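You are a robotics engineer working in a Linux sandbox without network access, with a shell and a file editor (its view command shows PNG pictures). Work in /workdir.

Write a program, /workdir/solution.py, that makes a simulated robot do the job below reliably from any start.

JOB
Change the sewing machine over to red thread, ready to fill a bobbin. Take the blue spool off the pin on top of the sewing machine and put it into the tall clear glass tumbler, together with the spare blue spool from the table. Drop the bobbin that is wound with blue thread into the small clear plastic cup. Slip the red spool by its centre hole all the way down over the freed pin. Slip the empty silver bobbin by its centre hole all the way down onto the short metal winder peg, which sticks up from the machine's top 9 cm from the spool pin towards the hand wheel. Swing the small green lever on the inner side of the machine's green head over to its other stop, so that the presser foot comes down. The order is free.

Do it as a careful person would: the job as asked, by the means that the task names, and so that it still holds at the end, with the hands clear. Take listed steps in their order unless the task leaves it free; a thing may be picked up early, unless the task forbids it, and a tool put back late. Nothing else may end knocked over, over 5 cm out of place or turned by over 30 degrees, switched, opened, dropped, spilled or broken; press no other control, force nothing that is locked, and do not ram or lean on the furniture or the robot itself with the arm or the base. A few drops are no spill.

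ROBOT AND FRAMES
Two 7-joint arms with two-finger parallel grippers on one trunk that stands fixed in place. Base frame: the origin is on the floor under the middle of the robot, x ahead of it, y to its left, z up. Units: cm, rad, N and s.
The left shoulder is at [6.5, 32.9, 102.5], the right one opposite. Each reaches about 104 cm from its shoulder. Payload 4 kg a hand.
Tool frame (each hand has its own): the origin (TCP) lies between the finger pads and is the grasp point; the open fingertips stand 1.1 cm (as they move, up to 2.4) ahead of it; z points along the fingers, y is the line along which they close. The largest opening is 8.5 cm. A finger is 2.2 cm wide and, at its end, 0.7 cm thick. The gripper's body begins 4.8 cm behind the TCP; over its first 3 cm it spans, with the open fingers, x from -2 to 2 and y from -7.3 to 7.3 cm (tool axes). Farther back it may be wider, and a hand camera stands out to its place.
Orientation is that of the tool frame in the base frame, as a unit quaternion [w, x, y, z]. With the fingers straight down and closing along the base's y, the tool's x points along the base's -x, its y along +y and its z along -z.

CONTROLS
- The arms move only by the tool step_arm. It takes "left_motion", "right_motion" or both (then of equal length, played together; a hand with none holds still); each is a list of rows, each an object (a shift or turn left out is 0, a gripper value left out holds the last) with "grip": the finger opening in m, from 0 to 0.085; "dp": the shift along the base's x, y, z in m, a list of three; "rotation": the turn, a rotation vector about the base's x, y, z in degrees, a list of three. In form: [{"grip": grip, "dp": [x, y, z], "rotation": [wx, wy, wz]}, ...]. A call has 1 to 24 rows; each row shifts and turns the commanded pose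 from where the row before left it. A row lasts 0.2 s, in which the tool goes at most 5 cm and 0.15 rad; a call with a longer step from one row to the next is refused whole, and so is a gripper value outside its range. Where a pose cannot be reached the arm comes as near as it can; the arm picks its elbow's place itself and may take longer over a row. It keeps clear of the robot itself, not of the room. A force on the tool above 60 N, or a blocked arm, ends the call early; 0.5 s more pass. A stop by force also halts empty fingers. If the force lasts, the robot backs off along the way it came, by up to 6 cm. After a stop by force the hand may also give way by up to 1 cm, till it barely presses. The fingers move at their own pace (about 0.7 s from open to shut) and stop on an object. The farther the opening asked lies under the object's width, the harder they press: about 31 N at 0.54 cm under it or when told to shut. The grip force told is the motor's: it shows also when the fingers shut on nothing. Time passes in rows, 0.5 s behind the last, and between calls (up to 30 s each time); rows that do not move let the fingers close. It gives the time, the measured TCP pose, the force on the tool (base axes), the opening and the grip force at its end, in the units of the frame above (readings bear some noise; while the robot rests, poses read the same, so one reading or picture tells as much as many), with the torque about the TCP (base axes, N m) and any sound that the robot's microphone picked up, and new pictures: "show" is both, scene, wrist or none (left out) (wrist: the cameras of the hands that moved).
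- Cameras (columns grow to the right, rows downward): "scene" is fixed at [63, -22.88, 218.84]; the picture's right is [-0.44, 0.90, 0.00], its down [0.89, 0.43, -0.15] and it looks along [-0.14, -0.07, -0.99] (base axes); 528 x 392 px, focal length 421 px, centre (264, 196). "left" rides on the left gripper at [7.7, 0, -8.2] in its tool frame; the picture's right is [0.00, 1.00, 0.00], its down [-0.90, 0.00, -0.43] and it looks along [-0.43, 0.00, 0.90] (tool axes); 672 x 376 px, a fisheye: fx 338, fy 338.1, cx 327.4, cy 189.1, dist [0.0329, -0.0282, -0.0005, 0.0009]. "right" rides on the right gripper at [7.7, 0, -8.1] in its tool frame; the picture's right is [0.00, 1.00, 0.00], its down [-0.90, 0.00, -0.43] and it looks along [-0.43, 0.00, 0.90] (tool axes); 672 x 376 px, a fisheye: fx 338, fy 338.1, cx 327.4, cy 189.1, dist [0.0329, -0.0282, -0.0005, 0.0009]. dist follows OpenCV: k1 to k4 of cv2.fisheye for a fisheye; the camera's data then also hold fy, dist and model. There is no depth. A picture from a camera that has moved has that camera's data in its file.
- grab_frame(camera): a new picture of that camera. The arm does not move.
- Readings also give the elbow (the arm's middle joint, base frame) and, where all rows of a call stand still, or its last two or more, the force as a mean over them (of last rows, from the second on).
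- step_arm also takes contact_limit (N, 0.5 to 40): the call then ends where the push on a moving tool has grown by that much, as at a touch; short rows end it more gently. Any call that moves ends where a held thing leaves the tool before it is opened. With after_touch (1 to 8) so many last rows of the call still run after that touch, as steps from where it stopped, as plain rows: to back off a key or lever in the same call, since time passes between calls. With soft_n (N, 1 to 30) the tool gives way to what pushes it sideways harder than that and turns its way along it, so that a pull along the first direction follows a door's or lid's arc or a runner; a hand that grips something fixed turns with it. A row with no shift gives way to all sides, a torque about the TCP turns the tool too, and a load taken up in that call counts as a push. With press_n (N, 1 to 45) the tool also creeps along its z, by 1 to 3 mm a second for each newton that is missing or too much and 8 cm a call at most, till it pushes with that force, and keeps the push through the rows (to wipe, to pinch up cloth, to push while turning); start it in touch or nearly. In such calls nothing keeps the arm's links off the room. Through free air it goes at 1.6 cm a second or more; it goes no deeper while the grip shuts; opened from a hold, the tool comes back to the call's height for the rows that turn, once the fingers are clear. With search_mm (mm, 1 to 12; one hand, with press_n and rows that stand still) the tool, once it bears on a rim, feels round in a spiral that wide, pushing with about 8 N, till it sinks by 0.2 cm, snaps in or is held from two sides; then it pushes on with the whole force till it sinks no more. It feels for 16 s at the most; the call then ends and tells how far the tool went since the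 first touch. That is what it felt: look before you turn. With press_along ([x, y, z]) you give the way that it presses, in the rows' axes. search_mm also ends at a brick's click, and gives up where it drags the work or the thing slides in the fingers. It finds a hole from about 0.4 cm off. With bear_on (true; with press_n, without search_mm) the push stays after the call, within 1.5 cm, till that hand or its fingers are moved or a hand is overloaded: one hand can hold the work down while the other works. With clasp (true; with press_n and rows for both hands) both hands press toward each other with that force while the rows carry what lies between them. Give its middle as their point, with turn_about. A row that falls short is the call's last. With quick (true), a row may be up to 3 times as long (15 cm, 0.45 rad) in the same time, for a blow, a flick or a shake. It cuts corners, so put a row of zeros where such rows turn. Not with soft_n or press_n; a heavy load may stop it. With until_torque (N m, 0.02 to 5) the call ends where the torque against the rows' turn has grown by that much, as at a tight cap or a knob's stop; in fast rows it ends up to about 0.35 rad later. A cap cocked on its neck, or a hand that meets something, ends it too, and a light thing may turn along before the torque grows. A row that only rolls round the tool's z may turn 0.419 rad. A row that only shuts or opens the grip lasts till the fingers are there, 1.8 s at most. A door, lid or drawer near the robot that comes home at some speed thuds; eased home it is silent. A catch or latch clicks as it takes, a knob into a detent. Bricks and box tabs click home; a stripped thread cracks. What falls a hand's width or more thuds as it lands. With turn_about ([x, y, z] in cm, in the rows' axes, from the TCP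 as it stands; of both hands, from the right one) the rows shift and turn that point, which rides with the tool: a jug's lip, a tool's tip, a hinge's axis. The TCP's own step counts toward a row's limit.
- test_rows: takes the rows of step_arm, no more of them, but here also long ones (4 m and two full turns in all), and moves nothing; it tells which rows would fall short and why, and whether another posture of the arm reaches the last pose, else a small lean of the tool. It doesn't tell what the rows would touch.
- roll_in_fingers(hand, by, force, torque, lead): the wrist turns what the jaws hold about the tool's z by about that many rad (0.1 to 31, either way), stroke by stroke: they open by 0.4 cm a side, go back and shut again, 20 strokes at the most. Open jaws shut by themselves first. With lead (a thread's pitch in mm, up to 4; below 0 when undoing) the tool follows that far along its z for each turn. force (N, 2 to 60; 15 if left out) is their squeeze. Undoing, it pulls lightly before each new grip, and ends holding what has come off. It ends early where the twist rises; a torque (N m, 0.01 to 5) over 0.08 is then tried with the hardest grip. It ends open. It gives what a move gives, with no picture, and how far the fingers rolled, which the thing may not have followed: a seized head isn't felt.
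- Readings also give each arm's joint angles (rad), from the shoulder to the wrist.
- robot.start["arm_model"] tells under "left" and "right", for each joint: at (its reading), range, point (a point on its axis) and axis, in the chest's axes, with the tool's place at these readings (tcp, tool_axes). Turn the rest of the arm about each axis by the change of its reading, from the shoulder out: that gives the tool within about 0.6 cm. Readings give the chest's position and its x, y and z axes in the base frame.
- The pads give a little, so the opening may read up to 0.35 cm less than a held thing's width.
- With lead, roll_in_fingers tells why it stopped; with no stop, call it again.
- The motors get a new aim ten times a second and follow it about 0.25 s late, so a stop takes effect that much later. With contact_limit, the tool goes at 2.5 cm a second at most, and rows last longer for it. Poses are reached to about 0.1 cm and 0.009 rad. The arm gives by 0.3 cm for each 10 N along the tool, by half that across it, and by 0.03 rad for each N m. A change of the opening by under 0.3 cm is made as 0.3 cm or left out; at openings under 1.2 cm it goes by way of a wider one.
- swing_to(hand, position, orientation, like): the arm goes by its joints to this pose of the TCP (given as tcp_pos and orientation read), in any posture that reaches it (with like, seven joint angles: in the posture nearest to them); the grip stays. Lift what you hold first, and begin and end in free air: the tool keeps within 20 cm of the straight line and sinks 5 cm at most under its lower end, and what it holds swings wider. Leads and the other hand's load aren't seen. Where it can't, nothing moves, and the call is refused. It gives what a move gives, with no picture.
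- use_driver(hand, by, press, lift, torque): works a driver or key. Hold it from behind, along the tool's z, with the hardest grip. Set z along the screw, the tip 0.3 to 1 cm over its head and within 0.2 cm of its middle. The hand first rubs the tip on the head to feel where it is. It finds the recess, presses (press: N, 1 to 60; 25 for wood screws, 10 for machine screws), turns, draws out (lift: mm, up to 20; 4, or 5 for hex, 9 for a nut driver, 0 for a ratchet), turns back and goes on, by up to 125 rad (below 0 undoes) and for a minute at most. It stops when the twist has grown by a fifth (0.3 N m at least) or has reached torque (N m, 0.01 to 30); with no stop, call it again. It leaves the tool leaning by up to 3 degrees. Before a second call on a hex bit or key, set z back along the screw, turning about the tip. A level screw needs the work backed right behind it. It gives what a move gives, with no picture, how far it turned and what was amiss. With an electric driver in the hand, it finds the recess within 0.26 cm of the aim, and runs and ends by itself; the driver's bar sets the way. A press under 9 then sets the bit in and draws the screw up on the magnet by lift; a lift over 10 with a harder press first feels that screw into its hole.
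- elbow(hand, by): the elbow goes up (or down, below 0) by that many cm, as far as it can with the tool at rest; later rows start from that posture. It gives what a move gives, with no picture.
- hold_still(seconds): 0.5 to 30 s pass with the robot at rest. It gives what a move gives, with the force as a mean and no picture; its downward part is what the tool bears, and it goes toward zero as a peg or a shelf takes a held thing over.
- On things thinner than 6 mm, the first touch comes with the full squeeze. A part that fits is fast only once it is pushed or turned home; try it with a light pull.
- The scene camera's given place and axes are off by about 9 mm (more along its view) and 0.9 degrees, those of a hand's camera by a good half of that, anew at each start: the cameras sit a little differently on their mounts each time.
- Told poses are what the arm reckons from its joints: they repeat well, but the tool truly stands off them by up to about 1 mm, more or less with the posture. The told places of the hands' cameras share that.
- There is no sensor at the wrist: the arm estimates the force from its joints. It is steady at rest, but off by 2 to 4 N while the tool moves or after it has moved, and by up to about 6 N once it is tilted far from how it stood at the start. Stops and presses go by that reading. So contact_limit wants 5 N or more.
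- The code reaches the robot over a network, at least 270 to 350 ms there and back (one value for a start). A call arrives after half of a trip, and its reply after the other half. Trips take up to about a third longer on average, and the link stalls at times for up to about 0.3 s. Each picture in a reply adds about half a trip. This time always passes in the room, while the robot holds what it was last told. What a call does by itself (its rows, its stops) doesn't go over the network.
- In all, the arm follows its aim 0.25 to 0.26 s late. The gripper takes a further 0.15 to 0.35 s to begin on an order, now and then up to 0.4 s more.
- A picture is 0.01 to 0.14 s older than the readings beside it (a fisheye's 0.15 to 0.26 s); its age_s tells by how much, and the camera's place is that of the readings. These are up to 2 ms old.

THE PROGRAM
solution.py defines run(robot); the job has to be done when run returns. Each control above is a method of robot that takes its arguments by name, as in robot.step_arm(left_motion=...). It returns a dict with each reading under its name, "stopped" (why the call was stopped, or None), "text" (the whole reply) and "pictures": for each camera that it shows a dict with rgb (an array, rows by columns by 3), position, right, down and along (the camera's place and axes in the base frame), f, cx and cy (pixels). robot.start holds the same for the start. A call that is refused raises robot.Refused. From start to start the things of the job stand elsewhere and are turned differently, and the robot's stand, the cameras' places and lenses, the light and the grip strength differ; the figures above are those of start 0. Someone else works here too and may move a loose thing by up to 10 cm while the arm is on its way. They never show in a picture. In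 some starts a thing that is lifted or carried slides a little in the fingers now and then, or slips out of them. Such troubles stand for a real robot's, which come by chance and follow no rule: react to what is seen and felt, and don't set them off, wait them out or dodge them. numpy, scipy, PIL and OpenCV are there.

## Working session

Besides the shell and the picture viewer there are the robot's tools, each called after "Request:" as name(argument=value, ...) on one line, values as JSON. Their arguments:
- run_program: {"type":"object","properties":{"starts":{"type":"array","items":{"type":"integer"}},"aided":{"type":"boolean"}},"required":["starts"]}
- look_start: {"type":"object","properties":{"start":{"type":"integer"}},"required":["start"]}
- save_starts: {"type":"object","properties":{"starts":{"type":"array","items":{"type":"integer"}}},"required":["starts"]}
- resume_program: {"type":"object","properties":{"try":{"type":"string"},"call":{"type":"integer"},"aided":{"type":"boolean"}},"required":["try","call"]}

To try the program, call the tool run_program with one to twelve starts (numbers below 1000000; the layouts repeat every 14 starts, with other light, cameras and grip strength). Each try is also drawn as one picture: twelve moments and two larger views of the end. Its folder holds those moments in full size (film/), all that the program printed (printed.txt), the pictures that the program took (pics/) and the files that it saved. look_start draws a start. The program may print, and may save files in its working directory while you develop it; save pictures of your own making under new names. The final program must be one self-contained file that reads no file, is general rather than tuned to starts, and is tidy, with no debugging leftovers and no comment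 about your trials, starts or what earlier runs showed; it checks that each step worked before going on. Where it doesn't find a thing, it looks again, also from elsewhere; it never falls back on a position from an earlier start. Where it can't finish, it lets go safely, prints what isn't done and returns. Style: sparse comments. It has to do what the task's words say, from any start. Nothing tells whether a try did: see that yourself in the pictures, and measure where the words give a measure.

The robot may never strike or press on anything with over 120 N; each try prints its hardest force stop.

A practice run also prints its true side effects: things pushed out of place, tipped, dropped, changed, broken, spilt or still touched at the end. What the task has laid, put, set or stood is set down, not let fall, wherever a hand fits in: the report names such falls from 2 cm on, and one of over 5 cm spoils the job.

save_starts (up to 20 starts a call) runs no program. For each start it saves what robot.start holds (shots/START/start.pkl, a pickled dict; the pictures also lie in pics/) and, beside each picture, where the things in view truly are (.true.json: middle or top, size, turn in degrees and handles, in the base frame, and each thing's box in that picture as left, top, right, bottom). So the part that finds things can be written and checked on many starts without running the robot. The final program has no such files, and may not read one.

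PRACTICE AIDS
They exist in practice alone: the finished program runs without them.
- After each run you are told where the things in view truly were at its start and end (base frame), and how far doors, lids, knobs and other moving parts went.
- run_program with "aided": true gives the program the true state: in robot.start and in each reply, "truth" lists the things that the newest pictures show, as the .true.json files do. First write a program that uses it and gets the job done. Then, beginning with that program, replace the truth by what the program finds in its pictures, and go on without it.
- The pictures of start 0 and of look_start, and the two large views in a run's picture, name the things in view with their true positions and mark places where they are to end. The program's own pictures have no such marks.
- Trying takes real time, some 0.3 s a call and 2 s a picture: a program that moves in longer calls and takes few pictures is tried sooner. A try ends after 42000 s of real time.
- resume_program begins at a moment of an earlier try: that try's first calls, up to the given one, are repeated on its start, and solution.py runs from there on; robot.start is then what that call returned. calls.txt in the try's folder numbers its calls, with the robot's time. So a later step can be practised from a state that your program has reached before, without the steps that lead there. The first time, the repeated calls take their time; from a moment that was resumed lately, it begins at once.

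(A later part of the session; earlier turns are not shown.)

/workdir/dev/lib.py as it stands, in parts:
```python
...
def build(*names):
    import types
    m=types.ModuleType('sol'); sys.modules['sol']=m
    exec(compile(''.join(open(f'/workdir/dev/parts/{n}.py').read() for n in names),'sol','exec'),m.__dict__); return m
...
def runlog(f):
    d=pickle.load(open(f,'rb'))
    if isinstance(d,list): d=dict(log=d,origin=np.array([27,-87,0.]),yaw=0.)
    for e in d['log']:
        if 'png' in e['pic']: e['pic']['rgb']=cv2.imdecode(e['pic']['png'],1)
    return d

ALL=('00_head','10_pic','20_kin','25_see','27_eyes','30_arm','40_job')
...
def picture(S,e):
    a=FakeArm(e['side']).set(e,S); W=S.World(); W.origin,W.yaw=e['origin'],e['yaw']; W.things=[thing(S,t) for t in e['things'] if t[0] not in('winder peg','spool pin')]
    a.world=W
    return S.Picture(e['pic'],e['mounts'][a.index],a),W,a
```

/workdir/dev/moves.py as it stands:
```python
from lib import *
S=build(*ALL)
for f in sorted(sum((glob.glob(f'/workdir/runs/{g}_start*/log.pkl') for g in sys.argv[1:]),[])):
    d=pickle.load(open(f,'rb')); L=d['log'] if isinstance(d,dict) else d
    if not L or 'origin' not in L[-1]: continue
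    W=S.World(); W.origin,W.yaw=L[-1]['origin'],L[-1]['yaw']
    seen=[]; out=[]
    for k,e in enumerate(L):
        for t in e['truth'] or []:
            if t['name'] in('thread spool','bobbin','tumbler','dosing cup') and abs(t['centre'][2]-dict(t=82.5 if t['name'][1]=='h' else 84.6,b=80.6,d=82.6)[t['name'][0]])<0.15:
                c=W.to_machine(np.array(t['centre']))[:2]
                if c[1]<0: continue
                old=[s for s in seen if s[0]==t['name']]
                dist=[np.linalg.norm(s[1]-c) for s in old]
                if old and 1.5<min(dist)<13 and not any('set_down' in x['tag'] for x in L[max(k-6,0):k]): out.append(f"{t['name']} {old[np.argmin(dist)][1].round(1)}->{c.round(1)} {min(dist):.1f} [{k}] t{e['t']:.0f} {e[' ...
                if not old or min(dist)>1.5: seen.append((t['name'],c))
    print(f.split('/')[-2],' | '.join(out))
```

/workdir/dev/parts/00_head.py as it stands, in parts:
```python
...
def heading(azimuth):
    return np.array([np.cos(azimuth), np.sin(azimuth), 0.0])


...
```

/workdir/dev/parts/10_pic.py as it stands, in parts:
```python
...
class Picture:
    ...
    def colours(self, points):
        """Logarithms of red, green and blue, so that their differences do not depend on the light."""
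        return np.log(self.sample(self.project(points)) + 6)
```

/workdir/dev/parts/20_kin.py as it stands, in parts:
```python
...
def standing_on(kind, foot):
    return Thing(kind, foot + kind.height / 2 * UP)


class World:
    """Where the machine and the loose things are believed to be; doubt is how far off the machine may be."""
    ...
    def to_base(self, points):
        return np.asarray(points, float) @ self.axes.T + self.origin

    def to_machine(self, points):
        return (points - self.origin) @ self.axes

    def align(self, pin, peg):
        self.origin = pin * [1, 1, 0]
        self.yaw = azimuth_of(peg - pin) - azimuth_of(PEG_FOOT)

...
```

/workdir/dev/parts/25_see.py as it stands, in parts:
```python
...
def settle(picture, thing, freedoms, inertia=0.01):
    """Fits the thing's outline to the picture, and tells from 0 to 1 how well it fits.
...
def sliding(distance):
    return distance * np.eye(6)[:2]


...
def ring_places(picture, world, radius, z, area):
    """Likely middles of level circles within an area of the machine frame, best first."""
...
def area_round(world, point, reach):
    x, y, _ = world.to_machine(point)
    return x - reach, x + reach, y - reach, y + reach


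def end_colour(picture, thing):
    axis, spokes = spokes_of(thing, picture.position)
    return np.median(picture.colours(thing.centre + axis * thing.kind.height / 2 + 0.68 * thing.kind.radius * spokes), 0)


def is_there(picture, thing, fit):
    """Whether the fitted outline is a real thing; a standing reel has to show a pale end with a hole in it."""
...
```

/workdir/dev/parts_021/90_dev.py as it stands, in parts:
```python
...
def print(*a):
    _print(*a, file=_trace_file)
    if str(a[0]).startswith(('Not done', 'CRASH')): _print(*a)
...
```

```bash
cd /workdir/dev; sed -n 1,300p parts/40_job.py
```

```text
# ---------------------------------------------------------------- grasps and places

@dataclass
class Grasp:
    """The pads' point, across from their middle and back from their tip, that meets the thing's axis at a height."""
    tilt: float
    across: float
    back: float
    height: float
    cost: float = 0.0

    def load(self, kind):
        """The thing in the tool frame."""
        axis = UP @ tool_axes(0, self.tilt)
        hold = np.array([self.across, 0, finger_reach(1.9 * kind.radius) - self.back])
        return Thing(kind, hold + (kind.height / 2 - self.height) * axis, axis)


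def firm_grasps(kind, tilts):
    """Grasps for the tilts in degrees, the first being the best liked."""
    if kind.height == RED_SPOOL.height:
        return [Grasp(rad(tilt), 0, 1.4, 3.7, 0.6 * k) for k, tilt in enumerate(tilts)]
    return [Grasp(rad(tilt), -0.85 * np.sin(rad(tilt)), 0.5, 0.85, 0.6 * k) for k, tilt in enumerate(tilts)]


def side_grasps(kind):
    """Grasps of a lying reel, from which it can be stood up."""
    if kind.height == RED_SPOOL.height:
        return [Grasp(rad(tilt), 0, 0.6, 3.9, 0.1 * (tilt - 68)) for tilt in (68, 78, 88)]
    return [Grasp(rad(tilt), 0, 0.5, kind.height / 2) for tilt in (80, 90)]


def tip_grasps(across, lean):
    """Grasps at a spool's very top, which leave the fingers room in the tumbler."""
    return [Grasp(rad(tilt) + lean, across, 0.5, 4.5) for tilt in (12, 2, 21, 28, 35, 44)]


def pitch_of(load):
    """The tilt of the fingers at which the load is upright."""
    return np.arctan2(load.axis[0], -load.axis[2])


def carrying(load, foot, azimuth, lean=0.0):
    """The hand's pose that stands the load on its foot, leaning toward the azimuth."""
    r = tool_axes(azimuth, pitch_of(load) - lean)
    return foot - r @ load.foot, r


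def viewing(point, distance, slant, azimuth=None):
    options = []
    for farther, steeper, toward in product((0, 5, 11), (0, 0.4 * slant, -0.3 * slant), AZIMUTHS):
        r = tool_axes(toward, rad(slant - steeper + 17))
        eye = point - (distance + farther) * tool_axes(toward, rad(slant - steeper))[:, 2]
        wish = 0 if azimuth is None else 8 * np.linalg.norm(heading(toward) - heading(azimuth))
        options.append(Option([(eye - r @ CAMERA_PLACE, r)], 0.15 * farther + 3 * abs(steeper) / slant + wish))
    return Ways(options)


def picking(world, thing, grasp):
    """View, hover, grasp and lift; by the tray, the hand may come and go level with the table."""
    load, options, radius = grasp.load(thing.kind), [], thing.kind.radius
    if thing.upright:
        ats = [carrying(load, thing.foot, azimuth) for azimuth in rad(np.arange(0, 360, 5))]
    else:
        ats = [carrying(load, end, azimuth_of(thing.centre - end), np.pi / 2) for end in (thing.foot, thing.top)]
    hover, lift = thing.kind.height - grasp.height + 2, max(TRAVEL_Z + 1 - thing.foot[2], 4.7)
    for at in ats:
        pulls = np.arange(0, 10, 0.25)[:, None] * np.cross(at[1][:, 1], UP)
        room = world.off_tray(thing.centre + pulls) - radius + 10 * (thing.centre[2] > TRAY_EDGE)
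        for k in {np.argmax(room > least) for least in (0.3, 2.5) if room.max() > least}:
            out = at[0] + pulls[k] + 0.5 * UP, at[1]
            view = out[0] - 8 * at[1][:, 2] + 1.5 * UP
            view[2] = max(view[2], TRAVEL_Z + 5)
            options.append(Option([(view, at[1]), raised(out, hover), out, at, raised(out, lift)], 0.2 * np.linalg.norm(pulls[k])))
    return Ways(options, 2.6 * radius, (thing, 'pin', 'peg'))


def setting_down(load, spot):
    """Upright, or as nearly so as the hand's body lets it."""
    kind = load.kind
    lean = max(pitch_of(load) - rad(72 if kind.height > 2 * kind.radius else 60), 0)
    ats = [carrying(load, spot + 1.5 * kind.radius * np.sin(lean) * UP, azimuth, lean) for azimuth in AZIMUTHS]
    options = [Option([raised(at, TRAVEL_Z + 1.5 - spot[2]), raised(at, 3), at]) for at in ats]
    return Ways(options, 2 * kind.radius + 1.0)


def threading(load, seat, top):
    """Beside the pin with its foot in view, above it, and down over it."""
    options = []
    for azimuth in AZIMUTHS:
        at = carrying(load, seat.top, azimuth)
        above = raised(at, top - seat.top[2] + 1.5)
        options.append(Option([(above[0] - 3.4 * load.kind.radius * heading(azimuth), at[1]), above, at]))
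    return Ways(options, 2 * load.kind.radius + 0.5, ('pin', 'peg'))


def peeking(load, vessel, azimuth, lean=0.0):
    return carrying(load, np.r_[vessel.centre[:2], TRAVEL_Z + 2] - 4.5 * heading(azimuth), azimuth, lean)


def dropping(load, cup):
    """Only the thin ends of the pads dip into the cup: the rest of the opened fingers would jam in it."""
    options = []
    for azimuth in AZIMUTHS:
        p, r = at = carrying(load, cup.top, azimuth)
        thick = p + r @ [-0.75, 0, finger_reach(2.5) - 0.6]
        at = raised(at, cup.top[2] + 0.35 - thick[2])
        options.append(Option([peeking(load, cup, azimuth), raised(at, 4), at]))
    return Ways(options, 2.5, (cup,))


def deepest_foot(load, offset, lean):
    """How low the spool's foot gets at this offset in the tumbler before the opened fingers meet the glass."""
    p, r = carrying(load, np.array([offset, 0, 0]), 0, lean)
    edges = p + finger_edges(3.3) @ r.T
    for foot in TUMBLER_FLOOR + np.arange(0.5, 4.5, 0.1):
        heights = edges[:, 2] + foot
        room = np.interp(heights, *TUMBLER_INSIDE) + 0.03 - np.hypot(edges[:, 0], edges[:, 1])
        if np.all((room > 0) | (heights > TUMBLER_INSIDE[0][1] + 0.1)):
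            break
    return foot


def stowing(load, tumbler, taken):
    """Two spools only just fit: the first leans into the near half, the second goes opposite to it."""
    if taken is None:
        slots = [(-1.65, FIRST_LEAN, AZIMUTHS, 0 * AZIMUTHS)]
    else:
        turns = rad(np.arange(-40, 41, 8))
        slots = [(offset, 0, azimuth_of(-offset * taken) + turns, 12 * turns ** 2) for offset in (1.58, -1.58)]
    options = []
    for offset, lean, azimuths, costs in slots:
        foot = deepest_foot(load, offset, lean)
        fall = foot - TUMBLER_FLOOR
        for azimuth, cost in zip(azimuths, costs):
            at = carrying(load, np.r_[tumbler.centre[:2], foot] + offset * heading(azimuth), azimuth, lean)
            poses = [peeking(load, tumbler, azimuth, lean), raised(at, tumbler.top[2] + 1.5 - foot), at]
            options.append(Option(poses, cost + 2 * fall + 6 * max(fall - 1.8, 0)))
    return Ways(options, 3.3, (tumbler,))


def lever_pushing(world):
    """The shut fingertips come down on the lever and follow its arc."""
    options = []
    for tilt, azimuth in product(rad([55, 70]), rad(np.arange(-120, -29, 15))):
        r = tool_axes(world.yaw + azimuth, tilt)
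        arc = []
        for angle in np.linspace(LEVER_UP, LEVER_DOWN, 6):
            touch = LEVER_PIVOT + turn([angle, 0, 0]) @ [0, 4.1, LEVER_RADIUS]
            arc.append((world.to_base(touch) - r @ [-1.1, 0, finger_reach(0) - 0.1], r))
        above = raised(arc[0], 1.5)
        options.append(Option([(above[0] - 9 * r[:, 2], r), above, *arc], 2 * abs(azimuth + rad(80))))
    return Ways(options, 0.1, ('lever',))


# ---------------------------------------------------------------- the job

class Job:
    def __init__(self, robot):
        self.link, self.world = Link(robot), World()
        self.eyes = Eyes(self.link, self.world)
        self.arms = [Arm(self.link, self.world, index) for index in (0, 1)]
        self.arms[0].other, self.arms[1].other = self.arms[::-1]
        self.arm = self.held = self.taken = self.pin = self.peg = None
        self.used, self.spare, self.red = Thing(BLUE_SPOOL), Thing(BLUE_SPOOL), Thing(RED_SPOOL)
        self.wound, self.empty = Thing(BLUE_BOBBIN), Thing(EMPTY_BOBBIN)
        self.tumbler, self.cup = Thing(TUMBLER), Thing(CUP)
        self.stowed = 0

    def work(self):
        """Does the steps, trying again those that fail; returns the ones left."""
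        steps = {'spare blue spool into the tumbler': lambda: self.stow(self.spare),
                 'blue spool from the pin into the tumbler': lambda: self.stow(self.used),
                 'red spool onto the pin': self.mount_spool,
                 'empty bobbin onto the winder peg': self.mount_bobbin,
                 'blue bobbin into the cup': self.drop_bobbin,
                 'presser foot down': self.lower_foot}
        if any(self.attempt(self.survey) for _ in range(3)):
            for _, name, _ in product(range(3), list(steps), range(2)):
                if name in steps and not self.held and self.attempt(steps[name]):
                    del steps[name]
        self.attempt(lambda: self.use(None))
        return list(steps)

    def attempt(self, step):
        try:
            step()
            return True
        except Trouble as trouble:
            print('Trouble:', trouble)
        for _ in range(5):
            with suppress(Trouble):
                self.recover()
                break
        return False

    def recover(self):
        """Gets the hand free and empty."""
        arm = self.arm
        if self.held and arm.opening < 0.6:
            self.lose(self.release())
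        if arm:
            arm.back_off()
            if not self.held:
                arm.grip(7)
        if self.held:
            for spot in self.free_spots(arm):
                if np.isfinite(arm.effort(setting_down(arm.load, spot))):
                    self.set_down(spot)
                    return

    def use(self, arm):
        if self.arm and self.arm is not arm:
            self.arm.park()
        self.arm = arm

    def preference(self, arm):
        return 0 if arm is self.arm else 2 if arm in self.eyes.calibrated else 3

    def best_arm(self, ways):
        efforts = {arm: arm.effort(ways) + self.preference(arm) for arm in self.arms}
        if np.isinf(min(efforts.values())):
            raise NoWay('neither arm gets there')
        return min(efforts, key=efforts.get)

    # -------- looking

    def view(self, *where):
        self.arm.reach(viewing(*where))
        return self.eyes.look(self.arm)

    def circle(self, point):
        """Looks at a point from several sides, which tells how the hand's camera sits."""
        self.view(point, 26, 20)
        azimuth = azimuth_of(self.arm.aim[1][:, 0])
        for distance, slant, aside in ((19, 20, -35), (19, 20, 35), (24, 40, 0)):
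            self.view(point, distance, slant, azimuth + rad(aside))
        self.eyes.calibrated.add(self.arm)

    def survey(self):
        world, eyes = self.world, self.eyes
        self.use(None)
        score, world.origin, world.yaw = find_machine(Picture(self.link.frame('scene')))
        if score < 0.2:
            raise Trouble('the sewing machine is not in view')
        world.doubt = 3.0
        point = world.to_base([-3, 1, 112])
        self.use(self.best_arm(viewing(point, 32, 20)))
        for azimuth in (None, *(world.yaw - rad([90, 30, 150]))):
            self.arm.reach(viewing(point, 32, 20, azimuth))
            found = find_pin_and_winder(eyes.take(self.arm), world)
            if found:
                break
        else:
            raise Trouble('the spool pin and the winder are not in view')
        spool, self.peg = found
        world.place(self.used, spool)
        world.align(self.used.centre, self.peg.centre)
        world.doubt = 1.0
        eyes.fixed, eyes.loose = [self.used, self.peg], [self.tumbler, self.cup, self.spare, self.red, self.wound, self.empty]
        eyes.look(self.arm)
        self.circle(world.to_base([-3, 1, 112]))
        world.align(self.used.centre, self.peg.centre)
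        world.doubt = 0.0
        self.pin = standing_on(FELT, world.to_base(PIN_FOOT) - FELT.height * UP)
        with suppress(Trouble):
            self.search(*eyes.loose)

    def search(self, *things):
        """Looks for those of the things whose place is not known, and tells whether all are known then."""
        world = self.world

        def missing():
            return [thing for thing in things if thing not in world.things]
        places = [[x, 27, TABLE_Z + 2] for x in (18, 0, 36)]
        for thing in missing():
            if thing.centre is not None:
                x, y, z = world.to_machine(thing.centre)
                under = [box[5] for box in MACHINE_BOXES.values() if box[5] < z and box_gap(np.r_[x, y, box[5]], [box]) < 2]
                places = [[x, y, max(under, default=TABLE_Z) + 2], *places, *OUT_OF_THE_WAY]
        for azimuth, place in product((None, *(world.yaw - rad([90, 20]))), places):
            with suppress(NoWay):
                if missing():
                    self.view(world.to_base(place), 32, 38, azimuth)
                for found in self.eyes.unnamed[:2]:
                    if any(thing.kind.radius == found.kind.radius for thing in missing()):
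                        self.view(found.centre, 26, 52)
        return not missing()

    def locate(self, thing):
        if not self.search(thing):
            raise Trouble(f'the {thing.kind.name} is not to be found')

    def approach(self, make_ways, target=None, peek=None):
        """Goes to the second pose of the best option, checking by eye at both poses that it still suits."""
        arm, eyes = self.arm, self.eyes
        for _ in range(5):
            ways = make_ways()
```

```bash
cd /workdir/dev; sed -n 300,600p parts/40_job.py
```

```text
            ways = make_ways()
            planned = option = arm.reach(ways)
            if not arm.load:
                arm.grip(ways.opening)
            for k in (0, 1):
                if k:
                    arm.move(option.poses[1], shift=2)
                picture = eyes.look(arm)
                if peek and not k:
                    peek(picture)
                ways = make_ways()
                option = min(ways.options, key=planned.change_to)
                unseen = target in eyes.loose and target not in eyes.seen and is_gone(picture, target)
                if unseen or planned.change_to(option) > 1 or not arm.is_clear(ways, option):
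                    break
            else:
                return option
            arm.move(planned.poses[0])
            if unseen:
                self.world.forget(target)
                self.locate(target)
        raise Trouble('the way keeps changing')

    # -------- taking and leaving

    def choose(self, thing, grasps, placing):
        """The arms and grasps that can place the thing, and the best of them that can also pick it."""
        able, best, least = [], None, np.inf
        for grasp, arm in product(grasps, self.arms):
            cost = grasp.cost + self.preference(arm)
            cost += arm.effort(placing(grasp.load(thing.kind))) if cost + 3 < least else np.inf
            if np.isfinite(cost):
                able.append((cost, arm, grasp))
                cost += arm.effort(picking(self.world, thing, grasp)) if cost + 1 < least else np.inf
                if cost < least:
                    best, least = (arm, grasp), cost
        return [choice for _, *choice in sorted(able, key=lambda entry: entry[0])], best

    def fetch(self, thing, grasps, placing):
        """Picks the thing in a way that suits its place, if need be from a better spot on the table."""
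        self.locate(thing)
        if not thing.upright:
            self.shift_aside(thing, side_grasps(thing.kind), self.free_spots(self.arm))
        able, best = self.choose(thing, grasps, placing)
        if able and not best:
            arm, grasp = able[0]
            spots = (spot for spot in self.free_spots(arm)
                     if np.isfinite(arm.effort(picking(self.world, standing_on(thing.kind, spot), grasp))))
            self.shift_aside(thing, firm_grasps(thing.kind, (45, 25, 35, 15, 5, 58, 51, 66)), spots)
            _, best = self.choose(thing, grasps, placing)
        if not best:
            raise NoWay(f'no grasp suits the {thing.kind.name}')
        self.pick(thing, *best)

    def shift_aside(self, thing, grasps, spots):
        for spot in spots:
            _, best = self.choose(thing, grasps, partial(setting_down, spot=spot))
            if best:
                self.pick(thing, *best)
                self.set_down(spot)
                return
        raise NoWay(f'no grasp suits the {thing.kind.name}')

    def free_spots(self, arm):
        """Roomy spots on the table, those handiest for the arm first."""
        world = self.world
        local = level_grid(np.arange(-12, 39, 2.0), np.arange(18, 34, 2.0), TABLE_Z).reshape(-1, 3)
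        spots, room = world.to_base(local), box_gap(local + 7 * UP, list(MACHINE_BOXES.values())) - 2
        for thing in world.things:
            if thing.centre[2] < TRAVEL_Z:
                room = np.minimum(room, np.linalg.norm((spots - thing.centre)[:, :2], axis=1) - thing.kind.radius)
        cost = 0.15 * np.abs(np.linalg.norm((spots - arm.chain.shoulder)[:, :2], axis=1) - 52) - np.minimum(room, 9)
        chosen = []
        for k in np.argsort(cost):
            if room[k] > 4 and all(np.linalg.norm(spots[k] - spot) > 5 for spot in chosen):
                chosen.append(spots[k])
        return chosen[:8]

    def pick(self, thing, arm, grasp):
        self.use(arm)
        if arm not in self.eyes.calibrated:
            self.circle(np.r_[thing.centre[:2], max(thing.centre[2], TRAVEL_Z + 2)])
        _, hover, out, at, lifted = self.approach(lambda: picking(self.world, thing, grasp), thing).poses
        if not arm.feel(hover, out, at) or np.linalg.norm(arm.pose[0] - at[0]) < 0.45:
            arm.grip(0)
        if not 0.8 < arm.opening / 2 / thing.kind.radius < 1.1:
            arm.grip(2 * thing.kind.radius + 1.2)
            if thing in self.eyes.loose:
                self.world.forget(thing)
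            raise Trouble(f'the fingers missed the {thing.kind.name}')
        self.held, arm.load = thing, grasp.load(thing.kind)
        self.world.forget(thing)
        self.eyes.ignore(thing)
        self.eyes.fit_load(self.eyes.take(arm), arm)
        arm.move(out, lifted, shift=1.5)

    def release(self):
        thing, arm = self.held, self.arm
        there = arm.load.carried_by(*arm.pose)
        thing.centre, thing.axis, thing.track = there.centre, there.axis, []
        self.held = arm.load = None
        return thing

    def let_go(self, opening):
        self.arm.ease()
        self.arm.grip(max(opening, self.arm.opening + 0.35))
        return self.release()

    def lose(self, thing):
        self.world.forget(thing)
        self.eyes.ignore(thing)
        self.eyes.loose.append(thing)

    def set_down(self, spot):
        arm, kind = self.arm, self.held.kind
        clear, _, at = self.approach(lambda: setting_down(arm.load, spot)).poses
        arm.move(raised(at, 0.8), shift=1)
        arm.creep(at[0] - UP, 0.15, 0.25)
        thing = self.let_go(2 * kind.radius + 1.0)
        self.world.place(thing, standing_on(kind, np.r_[thing.centre[:2], TABLE_Z]))
        self.eyes.loose.append(thing)
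        arm.move(clear, shift=2)

    # -------- the steps

    def stow(self, spool):
        self.locate(self.tumbler)
        if self.search(spool):
            self.lower_spool(spool)
        if not self.is_stowed(self.eyes.look(self.arm)) and not self.verify(self.tumbler, 10, self.is_stowed):
            self.lose(spool)
            raise Trouble('the spool is not in the tumbler')
        self.eyes.ignore(spool)
        self.stowed += 1

    def lower_spool(self, spool):
        tumbler = self.tumbler
        grasps = tip_grasps(-0.65, FIRST_LEAN) if self.taken is None else tip_grasps(0.65, 0)
        self.fetch(spool, grasps, lambda load: stowing(load, tumbler, self.taken))
        arm = self.arm
        peek, above, at = self.approach(lambda: stowing(arm.load, tumbler, self.taken), tumbler, self.count_spools).poses
        place = tumbler.centre
        inside = raised(above, TUMBLER_FLOOR + 5.7 - arm.load.carried_by(*above).foot[2])
        if arm.feel(above, inside):
            raise Trouble('the spool met the tumbler')
        self.check_unmoved(tumbler, place)
        if self.taken is None or self.pass_neighbour(inside[0]):
            arm.creep(at[0], 0.3, 0.5)
        self.let_go(3.3)
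        arm.move(above, peek, shift=1.5)

    def is_stowed(self, picture):
        """Whether one more spool stands in the tumbler, or else shows its thread there."""
        count = self.count_spools(picture)
        return count > self.stowed if count else share_of(picture, floor_of(self.tumbler, 2), 2, 0.15) > 0.1

    def count_spools(self, picture):
        """Counts the spools that stand in the tumbler, and notes where a single one stands."""
        spools = self.eyes.inside(picture, self.tumbler, BLUE_SPOOL, TUMBLER_FLOOR)
        if len(spools) == 1:
            self.taken = (spools[0].centre - self.tumbler.centre) * [1, 1, 0]
        return len(spools)

    def pass_neighbour(self, start):
        """Lowers the held spool past the top of the one in the tumbler, out where the glass is wider."""
        arm = self.arm
        foot = (arm.load.carried_by(start, arm.aim[1]).foot - self.tumbler.centre) * [1, 1, 0]
        wide = 3.25 - np.linalg.norm(foot - self.taken)
        for more in (0, 0.15, 0.3):
            out = start + np.clip(wide + more, more, 0.3 + more / 2) * unit(foot)
            arm.press(np.r_[arm.aim[0][:2], start[2]], out)
            if not arm.creep(out - 1.4 * UP, 0.2, 0.3):
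                return not arm.creep(start - 2.4 * UP, 0.4, 0.5)
        return False

    def check_unmoved(self, vessel, place):
        picture = self.eyes.look(self.arm)
        if np.linalg.norm(vessel.centre - place) > 1.2 or is_gone(picture, vessel):
            raise Trouble(f'the {vessel.kind.name} has been moved')

    def verify(self, thing, slant, test):
        """Tests pictures of the thing from up to three sides."""
        facing = azimuth_of(self.arm.aim[1][:, 0])
        return any(test(self.view(thing.centre, 25, slant, facing + rad(aside))) for aside in (0, 70, -70))

    def drop_bobbin(self):
        cup, bobbin = self.cup, self.wound
        self.locate(cup)
        if self.search(bobbin):
            self.fetch(bobbin, firm_grasps(BLUE_BOBBIN, (25, 10, 35, 45, 50, 54, 58)), partial(dropping, cup=cup))
            arm = self.arm
            peek, above, at = self.approach(lambda: dropping(arm.load, cup), cup).poses
            place = cup.centre
            if arm.feel(above, at):
                raise Trouble('the hand met the cup')
            self.check_unmoved(cup, place)
            self.let_go(2.5)
            arm.move(above, peek, shift=1.5)
        if not self.verify(cup, 22, partial(holds_bobbin, cup=cup)):
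            self.lose(bobbin)
            raise Trouble('the bobbin is not in the cup')
        self.eyes.ignore(bobbin)

    def mount_spool(self):
        if np.linalg.norm((self.used.centre - self.pin.centre)[:2]) < 1.5:
            raise Trouble('the pin is not free')
        self.thread(self.red, self.pin, PIN_TOP, clearance=0.09)

    def mount_bobbin(self):
        self.thread(self.empty, self.peg, PEG_TOP, clearance=0.04)

    def thread(self, reel, seat, top, clearance):
        """Slips a reel over a pin, and pushes harder while it is not all the way down."""
        eyes = self.eyes
        self.fetch(reel, firm_grasps(reel.kind, (45, 30, 15, 56)), partial(threading, seat=seat, top=top))
        arm = self.arm
        eyes.ignore(seat)
        eyes.fixed.append(seat)
        beside, above, at = self.approach(lambda: threading(arm.load, seat, top)).poses
        arm.move(above)
        self.find_hole(at[0] + (top - seat.top[2]) * UP, clearance)
        for give in (0.5, 0.7, 0.7, 0.7):
            arm.creep(np.r_[arm.aim[0][:2], at[0][2] - 4], give, 0.4)
            eyes.fit_load(eyes.take(arm), arm, proof=0.03)
            if arm.load.carried_by(*arm.pose).foot[2] < seat.top[2] + 0.15:
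                break
        if arm.load.carried_by(*arm.pose).foot[2] > top - 0.8:
            raise Trouble(f'the {reel.kind.name} does not go over the {seat.kind.name}')
        self.let_go(2 * reel.kind.radius + 0.5)
        eyes.ignore(seat)
        self.world.place(reel, standing_on(reel.kind, np.r_[reel.foot[:2], seat.top[2]]))
        arm.move(raised(above, 0.5), raised(beside, 0.5), shift=2)
        if not self.verify(reel, 45, partial(self.is_seated, reel=reel, seat=seat)):
            if reel not in eyes.fixed:
                self.lose(reel)
            raise Trouble(f'the {reel.kind.name} is not down on the {seat.kind.name}')
        eyes.ignore(reel)

    def is_seated(self, picture, reel, seat):
        found, fit = settle(picture, reel, [*sliding(0.08), [0, 0, 1.2, 0, 0, 0]])
        if fit < reel.least_fit:
            return False
        if found.foot[2] < seat.top[2] + 0.4:
            return True
        self.world.place(reel, found)
        self.eyes.fixed.append(reel)
        return False

    def find_hole(self, entry, clearance):
        """Taps the reel on the pin's tip, each time where its hole most likely is, till it sinks."""
        arm = self.arm
        grid = level_grid(*[np.arange(-0.6, 0.61, 0.02)] * 2, 0)
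        away = np.linalg.norm(grid, axis=-1)
        prior = sum(weight * np.exp(-0.5 * (away / spread) ** 2) for weight, spread in ((1, 0.06), (0.06, 0.14), (0.004, 0.3)))
        spot = np.array([clearance + 0.13, 0, 0])
        arm.press(entry + spot + 0.7 * UP, shift=0.5)
        if not arm.creep(entry + spot - 0.9 * UP, 0.25, 0.15):
            return
        depth, taps, bias = arm.aim[0][2] - entry[2], [arm.pose[0] - entry], np.zeros(3)
        for _ in range(70):
            sunk = [tap[2] < np.percentile(taps, 80, axis=0)[2] - 0.07 for tap in taps]
            if sunk[-1]:
                return
            belief = prior.copy()
            for tap, went_in in zip(taps, sunk):
                near = np.exp(-(np.linalg.norm((grid - tap)[..., :2], axis=-1) / clearance) ** 4)
                belief *= near + 0.02 if went_in else 1 - 0.9 * near
            bias += 0.4 * (taps[-1] - spot) * [1, 1, 0]
            spot = grid.reshape(-1, 3)[ndimage.gaussian_filter(belief, 35 * clearance).argmax()]
            low = entry + spot - bias + depth * UP
            arm.press(arm.aim[0] + 0.8 * UP, arm.aim[0] + 0.8 * UP, low + 0.8 * UP, low + 0.8 * UP, low, low, shift=0.3)
            taps.append(arm.pose[0] - entry)
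        raise Trouble('the hole was not found')

    def lower_foot(self):
        ways = lever_pushing(self.world)
        self.use(self.best_arm(ways))
        arm = self.arm
        if arm not in self.eyes.calibrated:
            self.circle(self.pin.centre + 3 * UP)
        clear, above, *arc = arm.reach(ways).poses
        arm.grip(0)
        arm.move(above)
        if not arm.feel(*arc, limit=35):
            arm.creep(arc[-1][0] - 2.5 * UP, 0.3, 0.2)
        arm.ease()
        arm.move(raised(arm.aim, 0.6), (arm.aim[0] + 0.6 * UP - 4 * clear[1][:, 2], clear[1]), clear, shift=2)
        arm.grip(4)
        if not lever_is_down(self.eyes.take(arm), self.world):
            raise Trouble('the lever is not down')


def run(robot):
    for step in Job(robot).work():
        print('Not done:', step)
```

```bash
cd /workdir/dev; cat parts/90_dev.py lib.py b1.py b2.py rep.sh ed.py
```

```text
# ---------------------------------------------------------------- DEV LOGGING
import pickle, time, traceback, sys as _sys
np.set_printoptions(precision=2, suppress=True, linewidth=200)
LOG, JOB = [], []
_trace_file, _print = open('trace.txt', 'w', buffering=1), print
def print(*a):
    _print(*a, file=_trace_file)
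    if str(a[0]).startswith(('Not done', 'CRASH')): _print(*a)
NAMES = {4.0: 'tumbler', 3.0: 'dosing cup', 1.55: 'thread spool', 1.05: 'bobbin', 1.75: 'spool pin', 0.85: 'bobbin winder'}


def _true(T, thing):
    c = [t for t in T or [] if t['name'] == NAMES[thing.kind.radius]]
    return min(c, key=lambda t: np.linalg.norm(np.array(t.get('centre', t.get('top'))) - thing.centre), default=None)


def _frame(self, camera):
    r = self.robot.grab_frame(camera=camera)
    job = JOB[0]
    names = [f.name for f in traceback.extract_stack()[:-1] if f.name not in ('take', 'look', '_look', 'wrapped', '<lambda>', '<genexpr>', 'attempt', 'work')]
    pic = dict(r['pictures'][camera]); pic['png'] = cv2.imencode('.png', pic.pop('rgb'))[1]
    arm = job.arm
    state = lambda t: (t.kind.name, None if t.centre is None else t.centre.copy(), t.axis.copy())
    LOG.append(dict(tag='.'.join(names[-3:]), side=camera, pic=pic, truth=r.get('truth'), t=self.last['t'], pose=arm and arm.pose, opening=arm and arm.opening,
                    load=arm and arm.load and state(arm.load), mounts=job.eyes.mounts.copy(), origin=job.world.origin, yaw=job.world.yaw,
                    things=[state(t) for t in job.world.things + job.eyes.fixed]))
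    return r['pictures'][camera]
Link.frame = _frame


def _report(arm, things):
    T = LOG[-1]['truth']; out = []
    for t in things:
        u = _true(T, t)
        out.append(t.kind.name.replace(' ', '_') + ('' if not u else str((t.centre - np.array(u.get('centre', u.get('top'))))[:2])))
    return ' '.join(out)


_old_look = Eyes.look
def _look(self, arm):
    t0 = time.process_time(); before = {t: t.centre.copy() for t in self.world.things}
    picture = _old_look(self, arm)
    print(f"  [{len(LOG) - 1}] t{LOG[-1]['t']:.0f} {LOG[-1]['tag']} {arm.side[0]} cpu{time.process_time() - t0:.1f}:", _report(arm, self.seen), f'yaw {np.degrees(self.world.yaw) % 45:.1f}')
    for t, c in before.items():
        if np.linalg.norm(t.centre - c) > 1 and arm in self.calibrated: print('   MOVED', t.kind.name, t.centre - c)
    return picture
Eyes.look = _look

_old_fit = Eyes.fit_load
def _fit(self, picture, arm, **k):
    before = arm.load
    _old_fit(self, picture, arm, **k)
    held = arm.load.carried_by(*arm.pose); u = _true(LOG[-1]['truth'], held)
    pitch = lambda l: np.degrees(np.arctan2(l.axis[0], -l.axis[2]))
    s = f'    load[{len(LOG) - 1}] {arm.load.centre} pitch {pitch(arm.load):.1f} change {arm.load.centre - before.centre} {pitch(arm.load) - pitch(before):.1f} op {arm.opening}'
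    if u: s += f" err {held.centre - u['centre']} tilt {u['tilt']} believed {np.degrees(np.arccos(held.axis[2])):.0f}"
    print(s)
Eyes.fit_load = _fit


def _trace(cls, name, show=None):
    old = getattr(cls, name)
    def wrapped(self, *a, **k):
        t0 = time.process_time()
        if cls is Job and not show: print(f'{name}', *[x.kind.name if isinstance(x, Thing) else x.side if isinstance(x, Arm) else f'tilt{np.degrees(x.tilt):.0f}' if isinstance(x, Grasp) else JOB[0].world.to_machine(x) if isinstance(x, np.ndarray) and x.shape == (3,) else '' for x in a], 't', self.link.last['t'])
        r = old(self, *a, **k)
        if show: print('   ', name, show(self, a, r), f'cpu{time.process_time() - t0:.1f}')
        return r
    setattr(cls, name, wrapped)
for _n in 'survey stow drop_bobbin mount_spool mount_bobbin lower_foot pick set_down recover shift_aside find_hole lose'.split(): _trace(Job, _n)
_trace(Job, 'choose', lambda s, a, r: ([(x.side[0], round(np.degrees(g.tilt))) for x, g in r[0]], r[1] and (r[1][0].side, round(np.degrees(r[1][1].tilt)))))
_trace(Job, 'count_spools', lambda s, a, r: (r, s.taken))
_trace(Job, 'pass_neighbour', lambda s, a, r: r)
_trace(Job, 'verify', lambda s, a, r: r)
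_trace(Job, 'is_seated', lambda s, a, r: r)
_trace(Job, 'let_go', lambda s, a, r: (r.foot, s.arm.opening))
_trace(Arm, 'park', lambda s, a, r: s.side)
_trace(Arm, 'reach', lambda s, a, r: f"{s.side} az {(np.degrees(azimuth_of(s.aim[1][:, 0]) - s.world.yaw) + 180) % 360 - 180:.0f} q {s.q}")
_trace(Arm, 'creep', lambda s, a, r: f"{r} left {s.pose[0] - a[0]} lag {s.pose[0] - s.aim[0]} F {s.reading('wrist_force')}")
_trace(Arm, 'feel', lambda s, a, r: f"{r} left {s.pose[0] - a[-1][0]}")
_old_press = Arm.press
def _press(self, *a, **k):
    r = _old_press(self, *a, **k)
    f = _sys._getframe(1)
    if f.f_back.f_code.co_name == 'creep' and f.f_back.f_back.f_back.f_code.co_name == 'thread': print('      push', (self.load.carried_by(*self.pose).foot[2]).round(2), r - self.aim[0], self.reading('wrist_force'))
    if f.f_code.co_name == 'find_hole': print('      tap', r - f.f_locals['entry'], self.reading('wrist_force'))
    return r
Arm.press = _press
_old_call = Link.call
def _call(self, control, **k):
    try: r = _old_call(self, control, **k)
    except NoWay as e: print('   REFUSED', e); raise
    if r['stopped']: print('   STOPPED', r['stopped'], 't', r['t'])
    for line in r['text'].split('\n'):
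        if 'sound' in line or 'heard' in line: print('   SOUND', line, 't', r['t'])
    return r
Link.call = _call


def run(robot):
    JOB.append(Job(robot))
    try:
        for step in JOB[0].work(): print('Not done:', step)
    except Exception:
        print('CRASH', traceback.format_exc()[-500:])
    print('mounts', JOB[0].eyes.mounts / MOUNT_SPREAD, 'end t', JOB[0].link.last['t'])
    pickle.dump(dict(log=LOG[:130]), open('log.pkl', 'wb'))
import numpy as np, pickle, glob, sys, cv2, time
np.set_printoptions(precision=2, suppress=True, linewidth=170)
def build(*names):
    import types
    m=types.ModuleType('sol'); sys.modules['sol']=m
    exec(compile(''.join(open(f'/workdir/dev/parts/{n}.py').read() for n in names),'sol','exec'),m.__dict__); return m
def sheet(ims,cols,f='/workdir/dev/z.png'):
    H=max(i.shape[0] for i in ims);W=max(i.shape[1] for i in ims)
    ims=[cv2.copyMakeBorder(np.ascontiguousarray(i),0,H-i.shape[0]+2,0,W-i.shape[1]+2,0) for i in ims]
    while len(ims)%cols: ims.append(np.zeros_like(ims[0]))
    cv2.imwrite(f,np.vstack([np.hstack(ims[k:k+cols]) for k in range(0,len(ims),cols)]))
def bgr(logs,gain=1): return np.ascontiguousarray(np.clip(logs*gain,0,255).astype(np.uint8)[...,::-1])
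def text(im,s,y=14): cv2.putText(im,s,(3,y),0,0.42,(0,255,255),1); return im

def runlog(f):
    d=pickle.load(open(f,'rb'))
    if isinstance(d,list): d=dict(log=d,origin=np.array([27,-87,0.]),yaw=0.)
    for e in d['log']:
        if 'png' in e['pic']: e['pic']['rgb']=cv2.imdecode(e['pic']['png'],1)
    return d

ALL=('00_head','10_pic','20_kin','25_see','27_eyes','30_arm','40_job')
class FakeArm:
    def __init__(s,side): s.side=side; s.index=int(side=='right'); s.load=None
    def set(s,e,S=None):
        s.pose=e['pose']; s.opening=e['opening']; s.pic=e['pic']
        if S and e.get('load'): s.load=thing(S,e['load'])
        else: s.load=None
        return s
    def frame(s,c): return s.pic
def thing(S,st):
    k=[v for v in vars(S).values() if isinstance(v,S.Kind) and v.name==st[0]][0]
    return S.Thing(k,st[1],st[2])
def picture(S,e):
    a=FakeArm(e['side']).set(e,S); W=S.World(); W.origin,W.yaw=e['origin'],e['yaw']; W.things=[thing(S,t) for t in e['things'] if t[0] not in('winder peg','spool pin')]
    a.world=W
    return S.Picture(e['pic'],e['mounts'][a.index],a),W,a
from lib import *
d=runlog(sys.argv[1]); L=d['log']
print(len(L),[ (k,e['tag']) for k,e in enumerate(L)])
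idx=[int(a) for a in sys.argv[2:]]
sheet([text(bgr(L[k]['pic']['rgb']),f"{k} {L[k]['tag']}") for k in idx],3)
from lib import *
S=build(*ALL)
L=runlog(sys.argv[1])['log']; ims=[]
for k in map(int,sys.argv[2:]):
    P,W,a=picture(S,L[k]); im=cv2.resize(bgr(P.rgb),None,fx=1.5,fy=1.5)
    for kind in (S.TUMBLER,S.CUP,S.RED_SPOOL,S.BLUE_BOBBIN):
        for t in S.standing(P,W,kind,80,S.TABLE_AREA):
            pts,_,w=S.outline(t,P.position)
            for p in P.project(pts[w>0]): cv2.circle(im,tuple((1.5*p+0.25).astype(int)),1,(0,255,0),-1)
            u=P.project(t.top)*1.5; named=S.kind_by_thread(P,t)
            cv2.putText(im,f"{named and named.name} {S.settle(P,t,S.sliding(0.1))[1]:.2f}",(int(u[0])+10,int(u[1])),0,0.5,(0,255,255),1)
    ims.append(text(im,f"{k} {L[k]['tag']}"))
sheet(ims,2)
#!/bin/bash
# rep.sh RUN : short report
for d in $(ls -d /workdir/runs/$1_start* | sort -V); do echo "== $(basename $d) $(grep -o 'end t.*' $d/trace.txt) taps $(grep -c ' tap ' $d/trace.txt)"; grep -n "EMULATED\|TUCKED\|Trouble\|Not done\|MOVED\|STOPPED\|CRASH\|REFUSED\|SOUND\|^lose\|^shift_aside\|Error" $d/trace.txt | cut -c1-200 | head -${2:-14}; done
def sub(f,a,b):
    f='/workdir/dev/parts/'+f+'.py'
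    s=open(f).read(); assert s.count(a)==1,(f,a,s.count(a)); open(f,'w').write(s.replace(a,b))
def between(f,a,b,new):
    f='/workdir/dev/parts/'+f+'.py'
    s=open(f).read(); assert s.count(a)==1,(f,a,s.count(a)); i=s.index(a); j=s.index(b,i) if b else len(s); open(f,'w').write(s[:i]+new+s[j:])
```

```bash
cd /workdir/dev; python3 b1.py ../runs/026_start42/log.pkl 0 1 2 3 4 5; ./rep.sh 026; python3 moves.py 026
```

```text
15 [(0, '<module>.run.survey'), (1, '<module>.run.survey'), (2, '<module>.run.survey'), (3, '<module>.run.survey'), (4, '<module>.run.survey'), (5, '<module>.run.survey'), (6, '<module>.run.survey'), (7, '<module>.run.survey'), (8, '<module>.run.survey'), (9, '<module>.run.survey'), (10, '<module>.run.survey'), (11, '<module>.run.survey'), (12, '<module>.run.survey'), (13, '<module>.run.survey'), (14, '<module>.run.survey')]
== 026_start40 end t 322.5 taps 7
== 026_start41 end t 377.8 taps 4
114:   MOVED empty bobbin [ 5.05 -7.26 -0.  ]
== 026_start42 end t 93.6 taps 0
6:Trouble: the spool pin and the winder are not in view
14:Trouble: the spool pin and the winder are not in view
22:Trouble: the spool pin and the winder are not in view
25:Not done: spare blue spool into the tumbler
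26:Not done: blue spool from the pin into the tumbler
27:Not done: red spool onto the pin
28:Not done: empty bobbin onto the winder peg
29:Not done: blue bobbin into the cup
30:Not done: presser foot down
== 026_start43 end t 334.5 taps 9
== 026_start44 end t 438.1 taps 5
== 026_start45 end t 351.2 taps 7
71:   STOPPED stopped in row 6 (right hand): the held thing left the tool; the commanded pose is now the measured one t 154.6
72:   SOUND heard: thud t 154.6
73:Trouble: the red spool left the fingers
75:lose red spool t 154.6
== 026_start46 end t 333.4 taps 4
== 026_start47 end t 382.4 taps 5
135:shift_aside blue bobbin   t 273.8
026_start40 
026_start41 bobbin [ 3.6 24.7]->[ 2.  16.1] 8.8 [35] t249 pick.approach
026_start42 
026_start43 
026_start44 bobbin [30.  24.5]->[33.8 33.5] 9.7 [40] t279 pick.approach
026_start45 
026_start46 
026_start47 
```

View /workdir/dev/z.png

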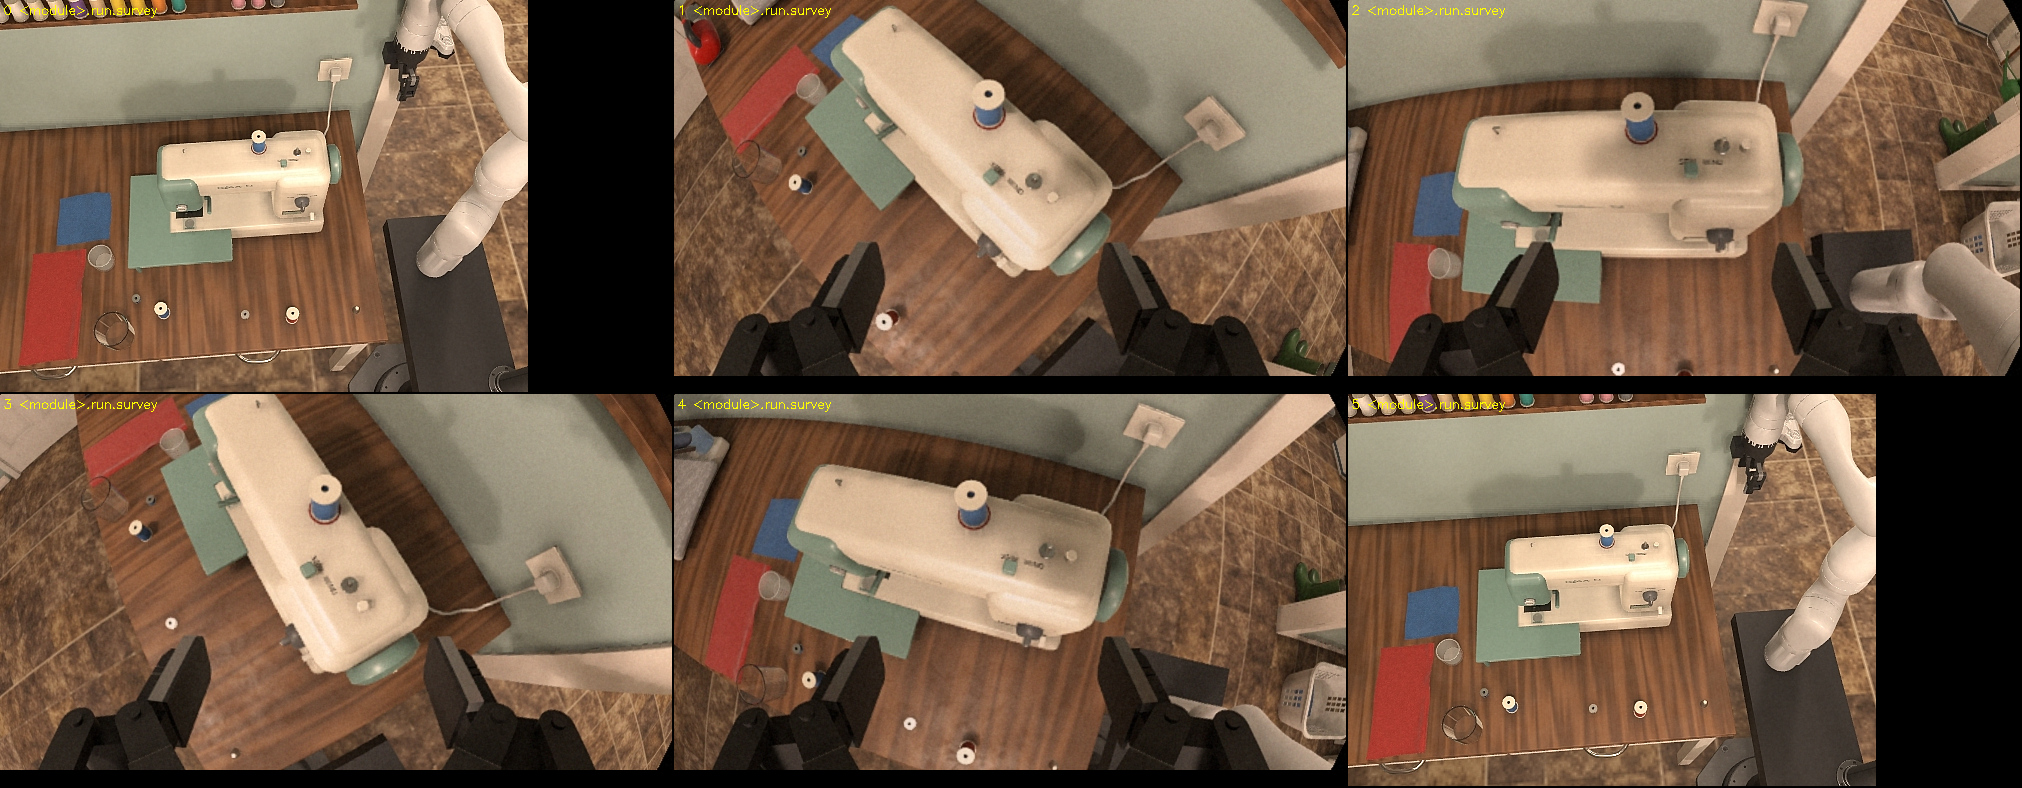

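```bash
cd /workdir/dev; cat > e1.py <<'E'
from lib import *
S=build(*ALL)
L=runlog('../runs/026_start42/log.pkl')['log']
for k in (1,2,3,4):
    P,W,a=picture(S,L[k])
    for top in S.ring_places(P,W,1.55,114.1,(-11,11,-11,11))[:2]:
        t,fit=S.settle(P,S.standing_on(S.BLUE_SPOOL,top-5*S.UP),S.sliding(0.3))
        f=S.end_colour(P,t)
        print(k,W.to_machine(t.centre),round(fit,2),S.is_there(P,t,fit),'face r-g,b-r',f[0]-f[1],f[2]-f[0])
        for tp in S.ring_places(P,W,0.85,109.4,S.area_round(W,t.centre,11))[:12]:
            g=S.World(); g.align(t.centre,tp)
            if np.linalg.norm(g.to_base(S.PEG_FOOT)-tp)<0.7:
                sl=g.to_base(S.SLIDER_TOP+0.3*np.array([S.heading(a) for a in S.AZIMUTHS]))
                c=P.colours(sl); print('    winder',W.to_machine(tp),'g-r',np.percentile(c[:,1]-c[:,0],[20,50,80]))
E
python3 e1.py; ls ../runs | wc -l; ls ../shots | wc -l; ls ../runs/*/log.pkl | wc -l; du -sh ../runs
```

```text
1 [  0.71  -0.52 111.6 ] 0.75 True face r-g,b-r 0.14316273 -0.32399178
    winder [ -7.59   0.98 109.4 ] g-r [0.03 0.04 0.05]
    winder [  4.31  -8.42 109.4 ] g-r [-0.43 -0.41 -0.4 ]
1 [ -0.8    0.75 111.6 ] 0.38 False face r-g,b-r -0.0510993 0.18451881
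2 [  0.8   -1.13 111.6 ] 0.77 False face r-g,b-r 0.17186737 -0.38806725
    winder [ -7.5    0.17 109.4 ] g-r [0.02 0.07 0.08]
    winder [ -3.7    6.97 109.4 ] g-r [-0.17 -0.17 -0.17]
2 [  0.24   1.09 111.6 ] 0.35 False face r-g,b-r -0.09809017 0.22654772
    winder [  4.94  -5.91 109.4 ] g-r [-0.4  -0.36 -0.35]
3 [  0.5   -0.33 111.6 ] 0.72 True face r-g,b-r 0.15173817 -0.34374142
    winder [ -7.8    1.17 109.4 ] g-r [0.03 0.04 0.05]
    winder [  4.5    8.07 109.4 ] g-r [-0.16 -0.16 -0.15]
    winder [  5.4   -7.73 109.4 ] g-r [-0.4  -0.37 -0.36]
3 [ -1.22   0.56 111.6 ] 0.39 False face r-g,b-r -0.025616646 0.12727165
    winder [ -0.82   9.76 109.4 ] g-r [-0.15 -0.14 -0.14]
    winder [-10.22   0.56 109.4 ] g-r [-0.15 -0.15 -0.14]
4 [  0.8   -0.97 111.6 ] 0.77 True face r-g,b-r 0.15052652 -0.3416233
    winder [ -7.5    0.43 109.4 ] g-r [0.02 0.04 0.06]
    winder [  6.5   -7.47 109.4 ] g-r [-0.41 -0.4  -0.39]
4 [ -0.08   0.74 111.6 ] 0.41 False face r-g,b-r -0.010399818 0.0684042
61
40
48
2.3G	../runs
```

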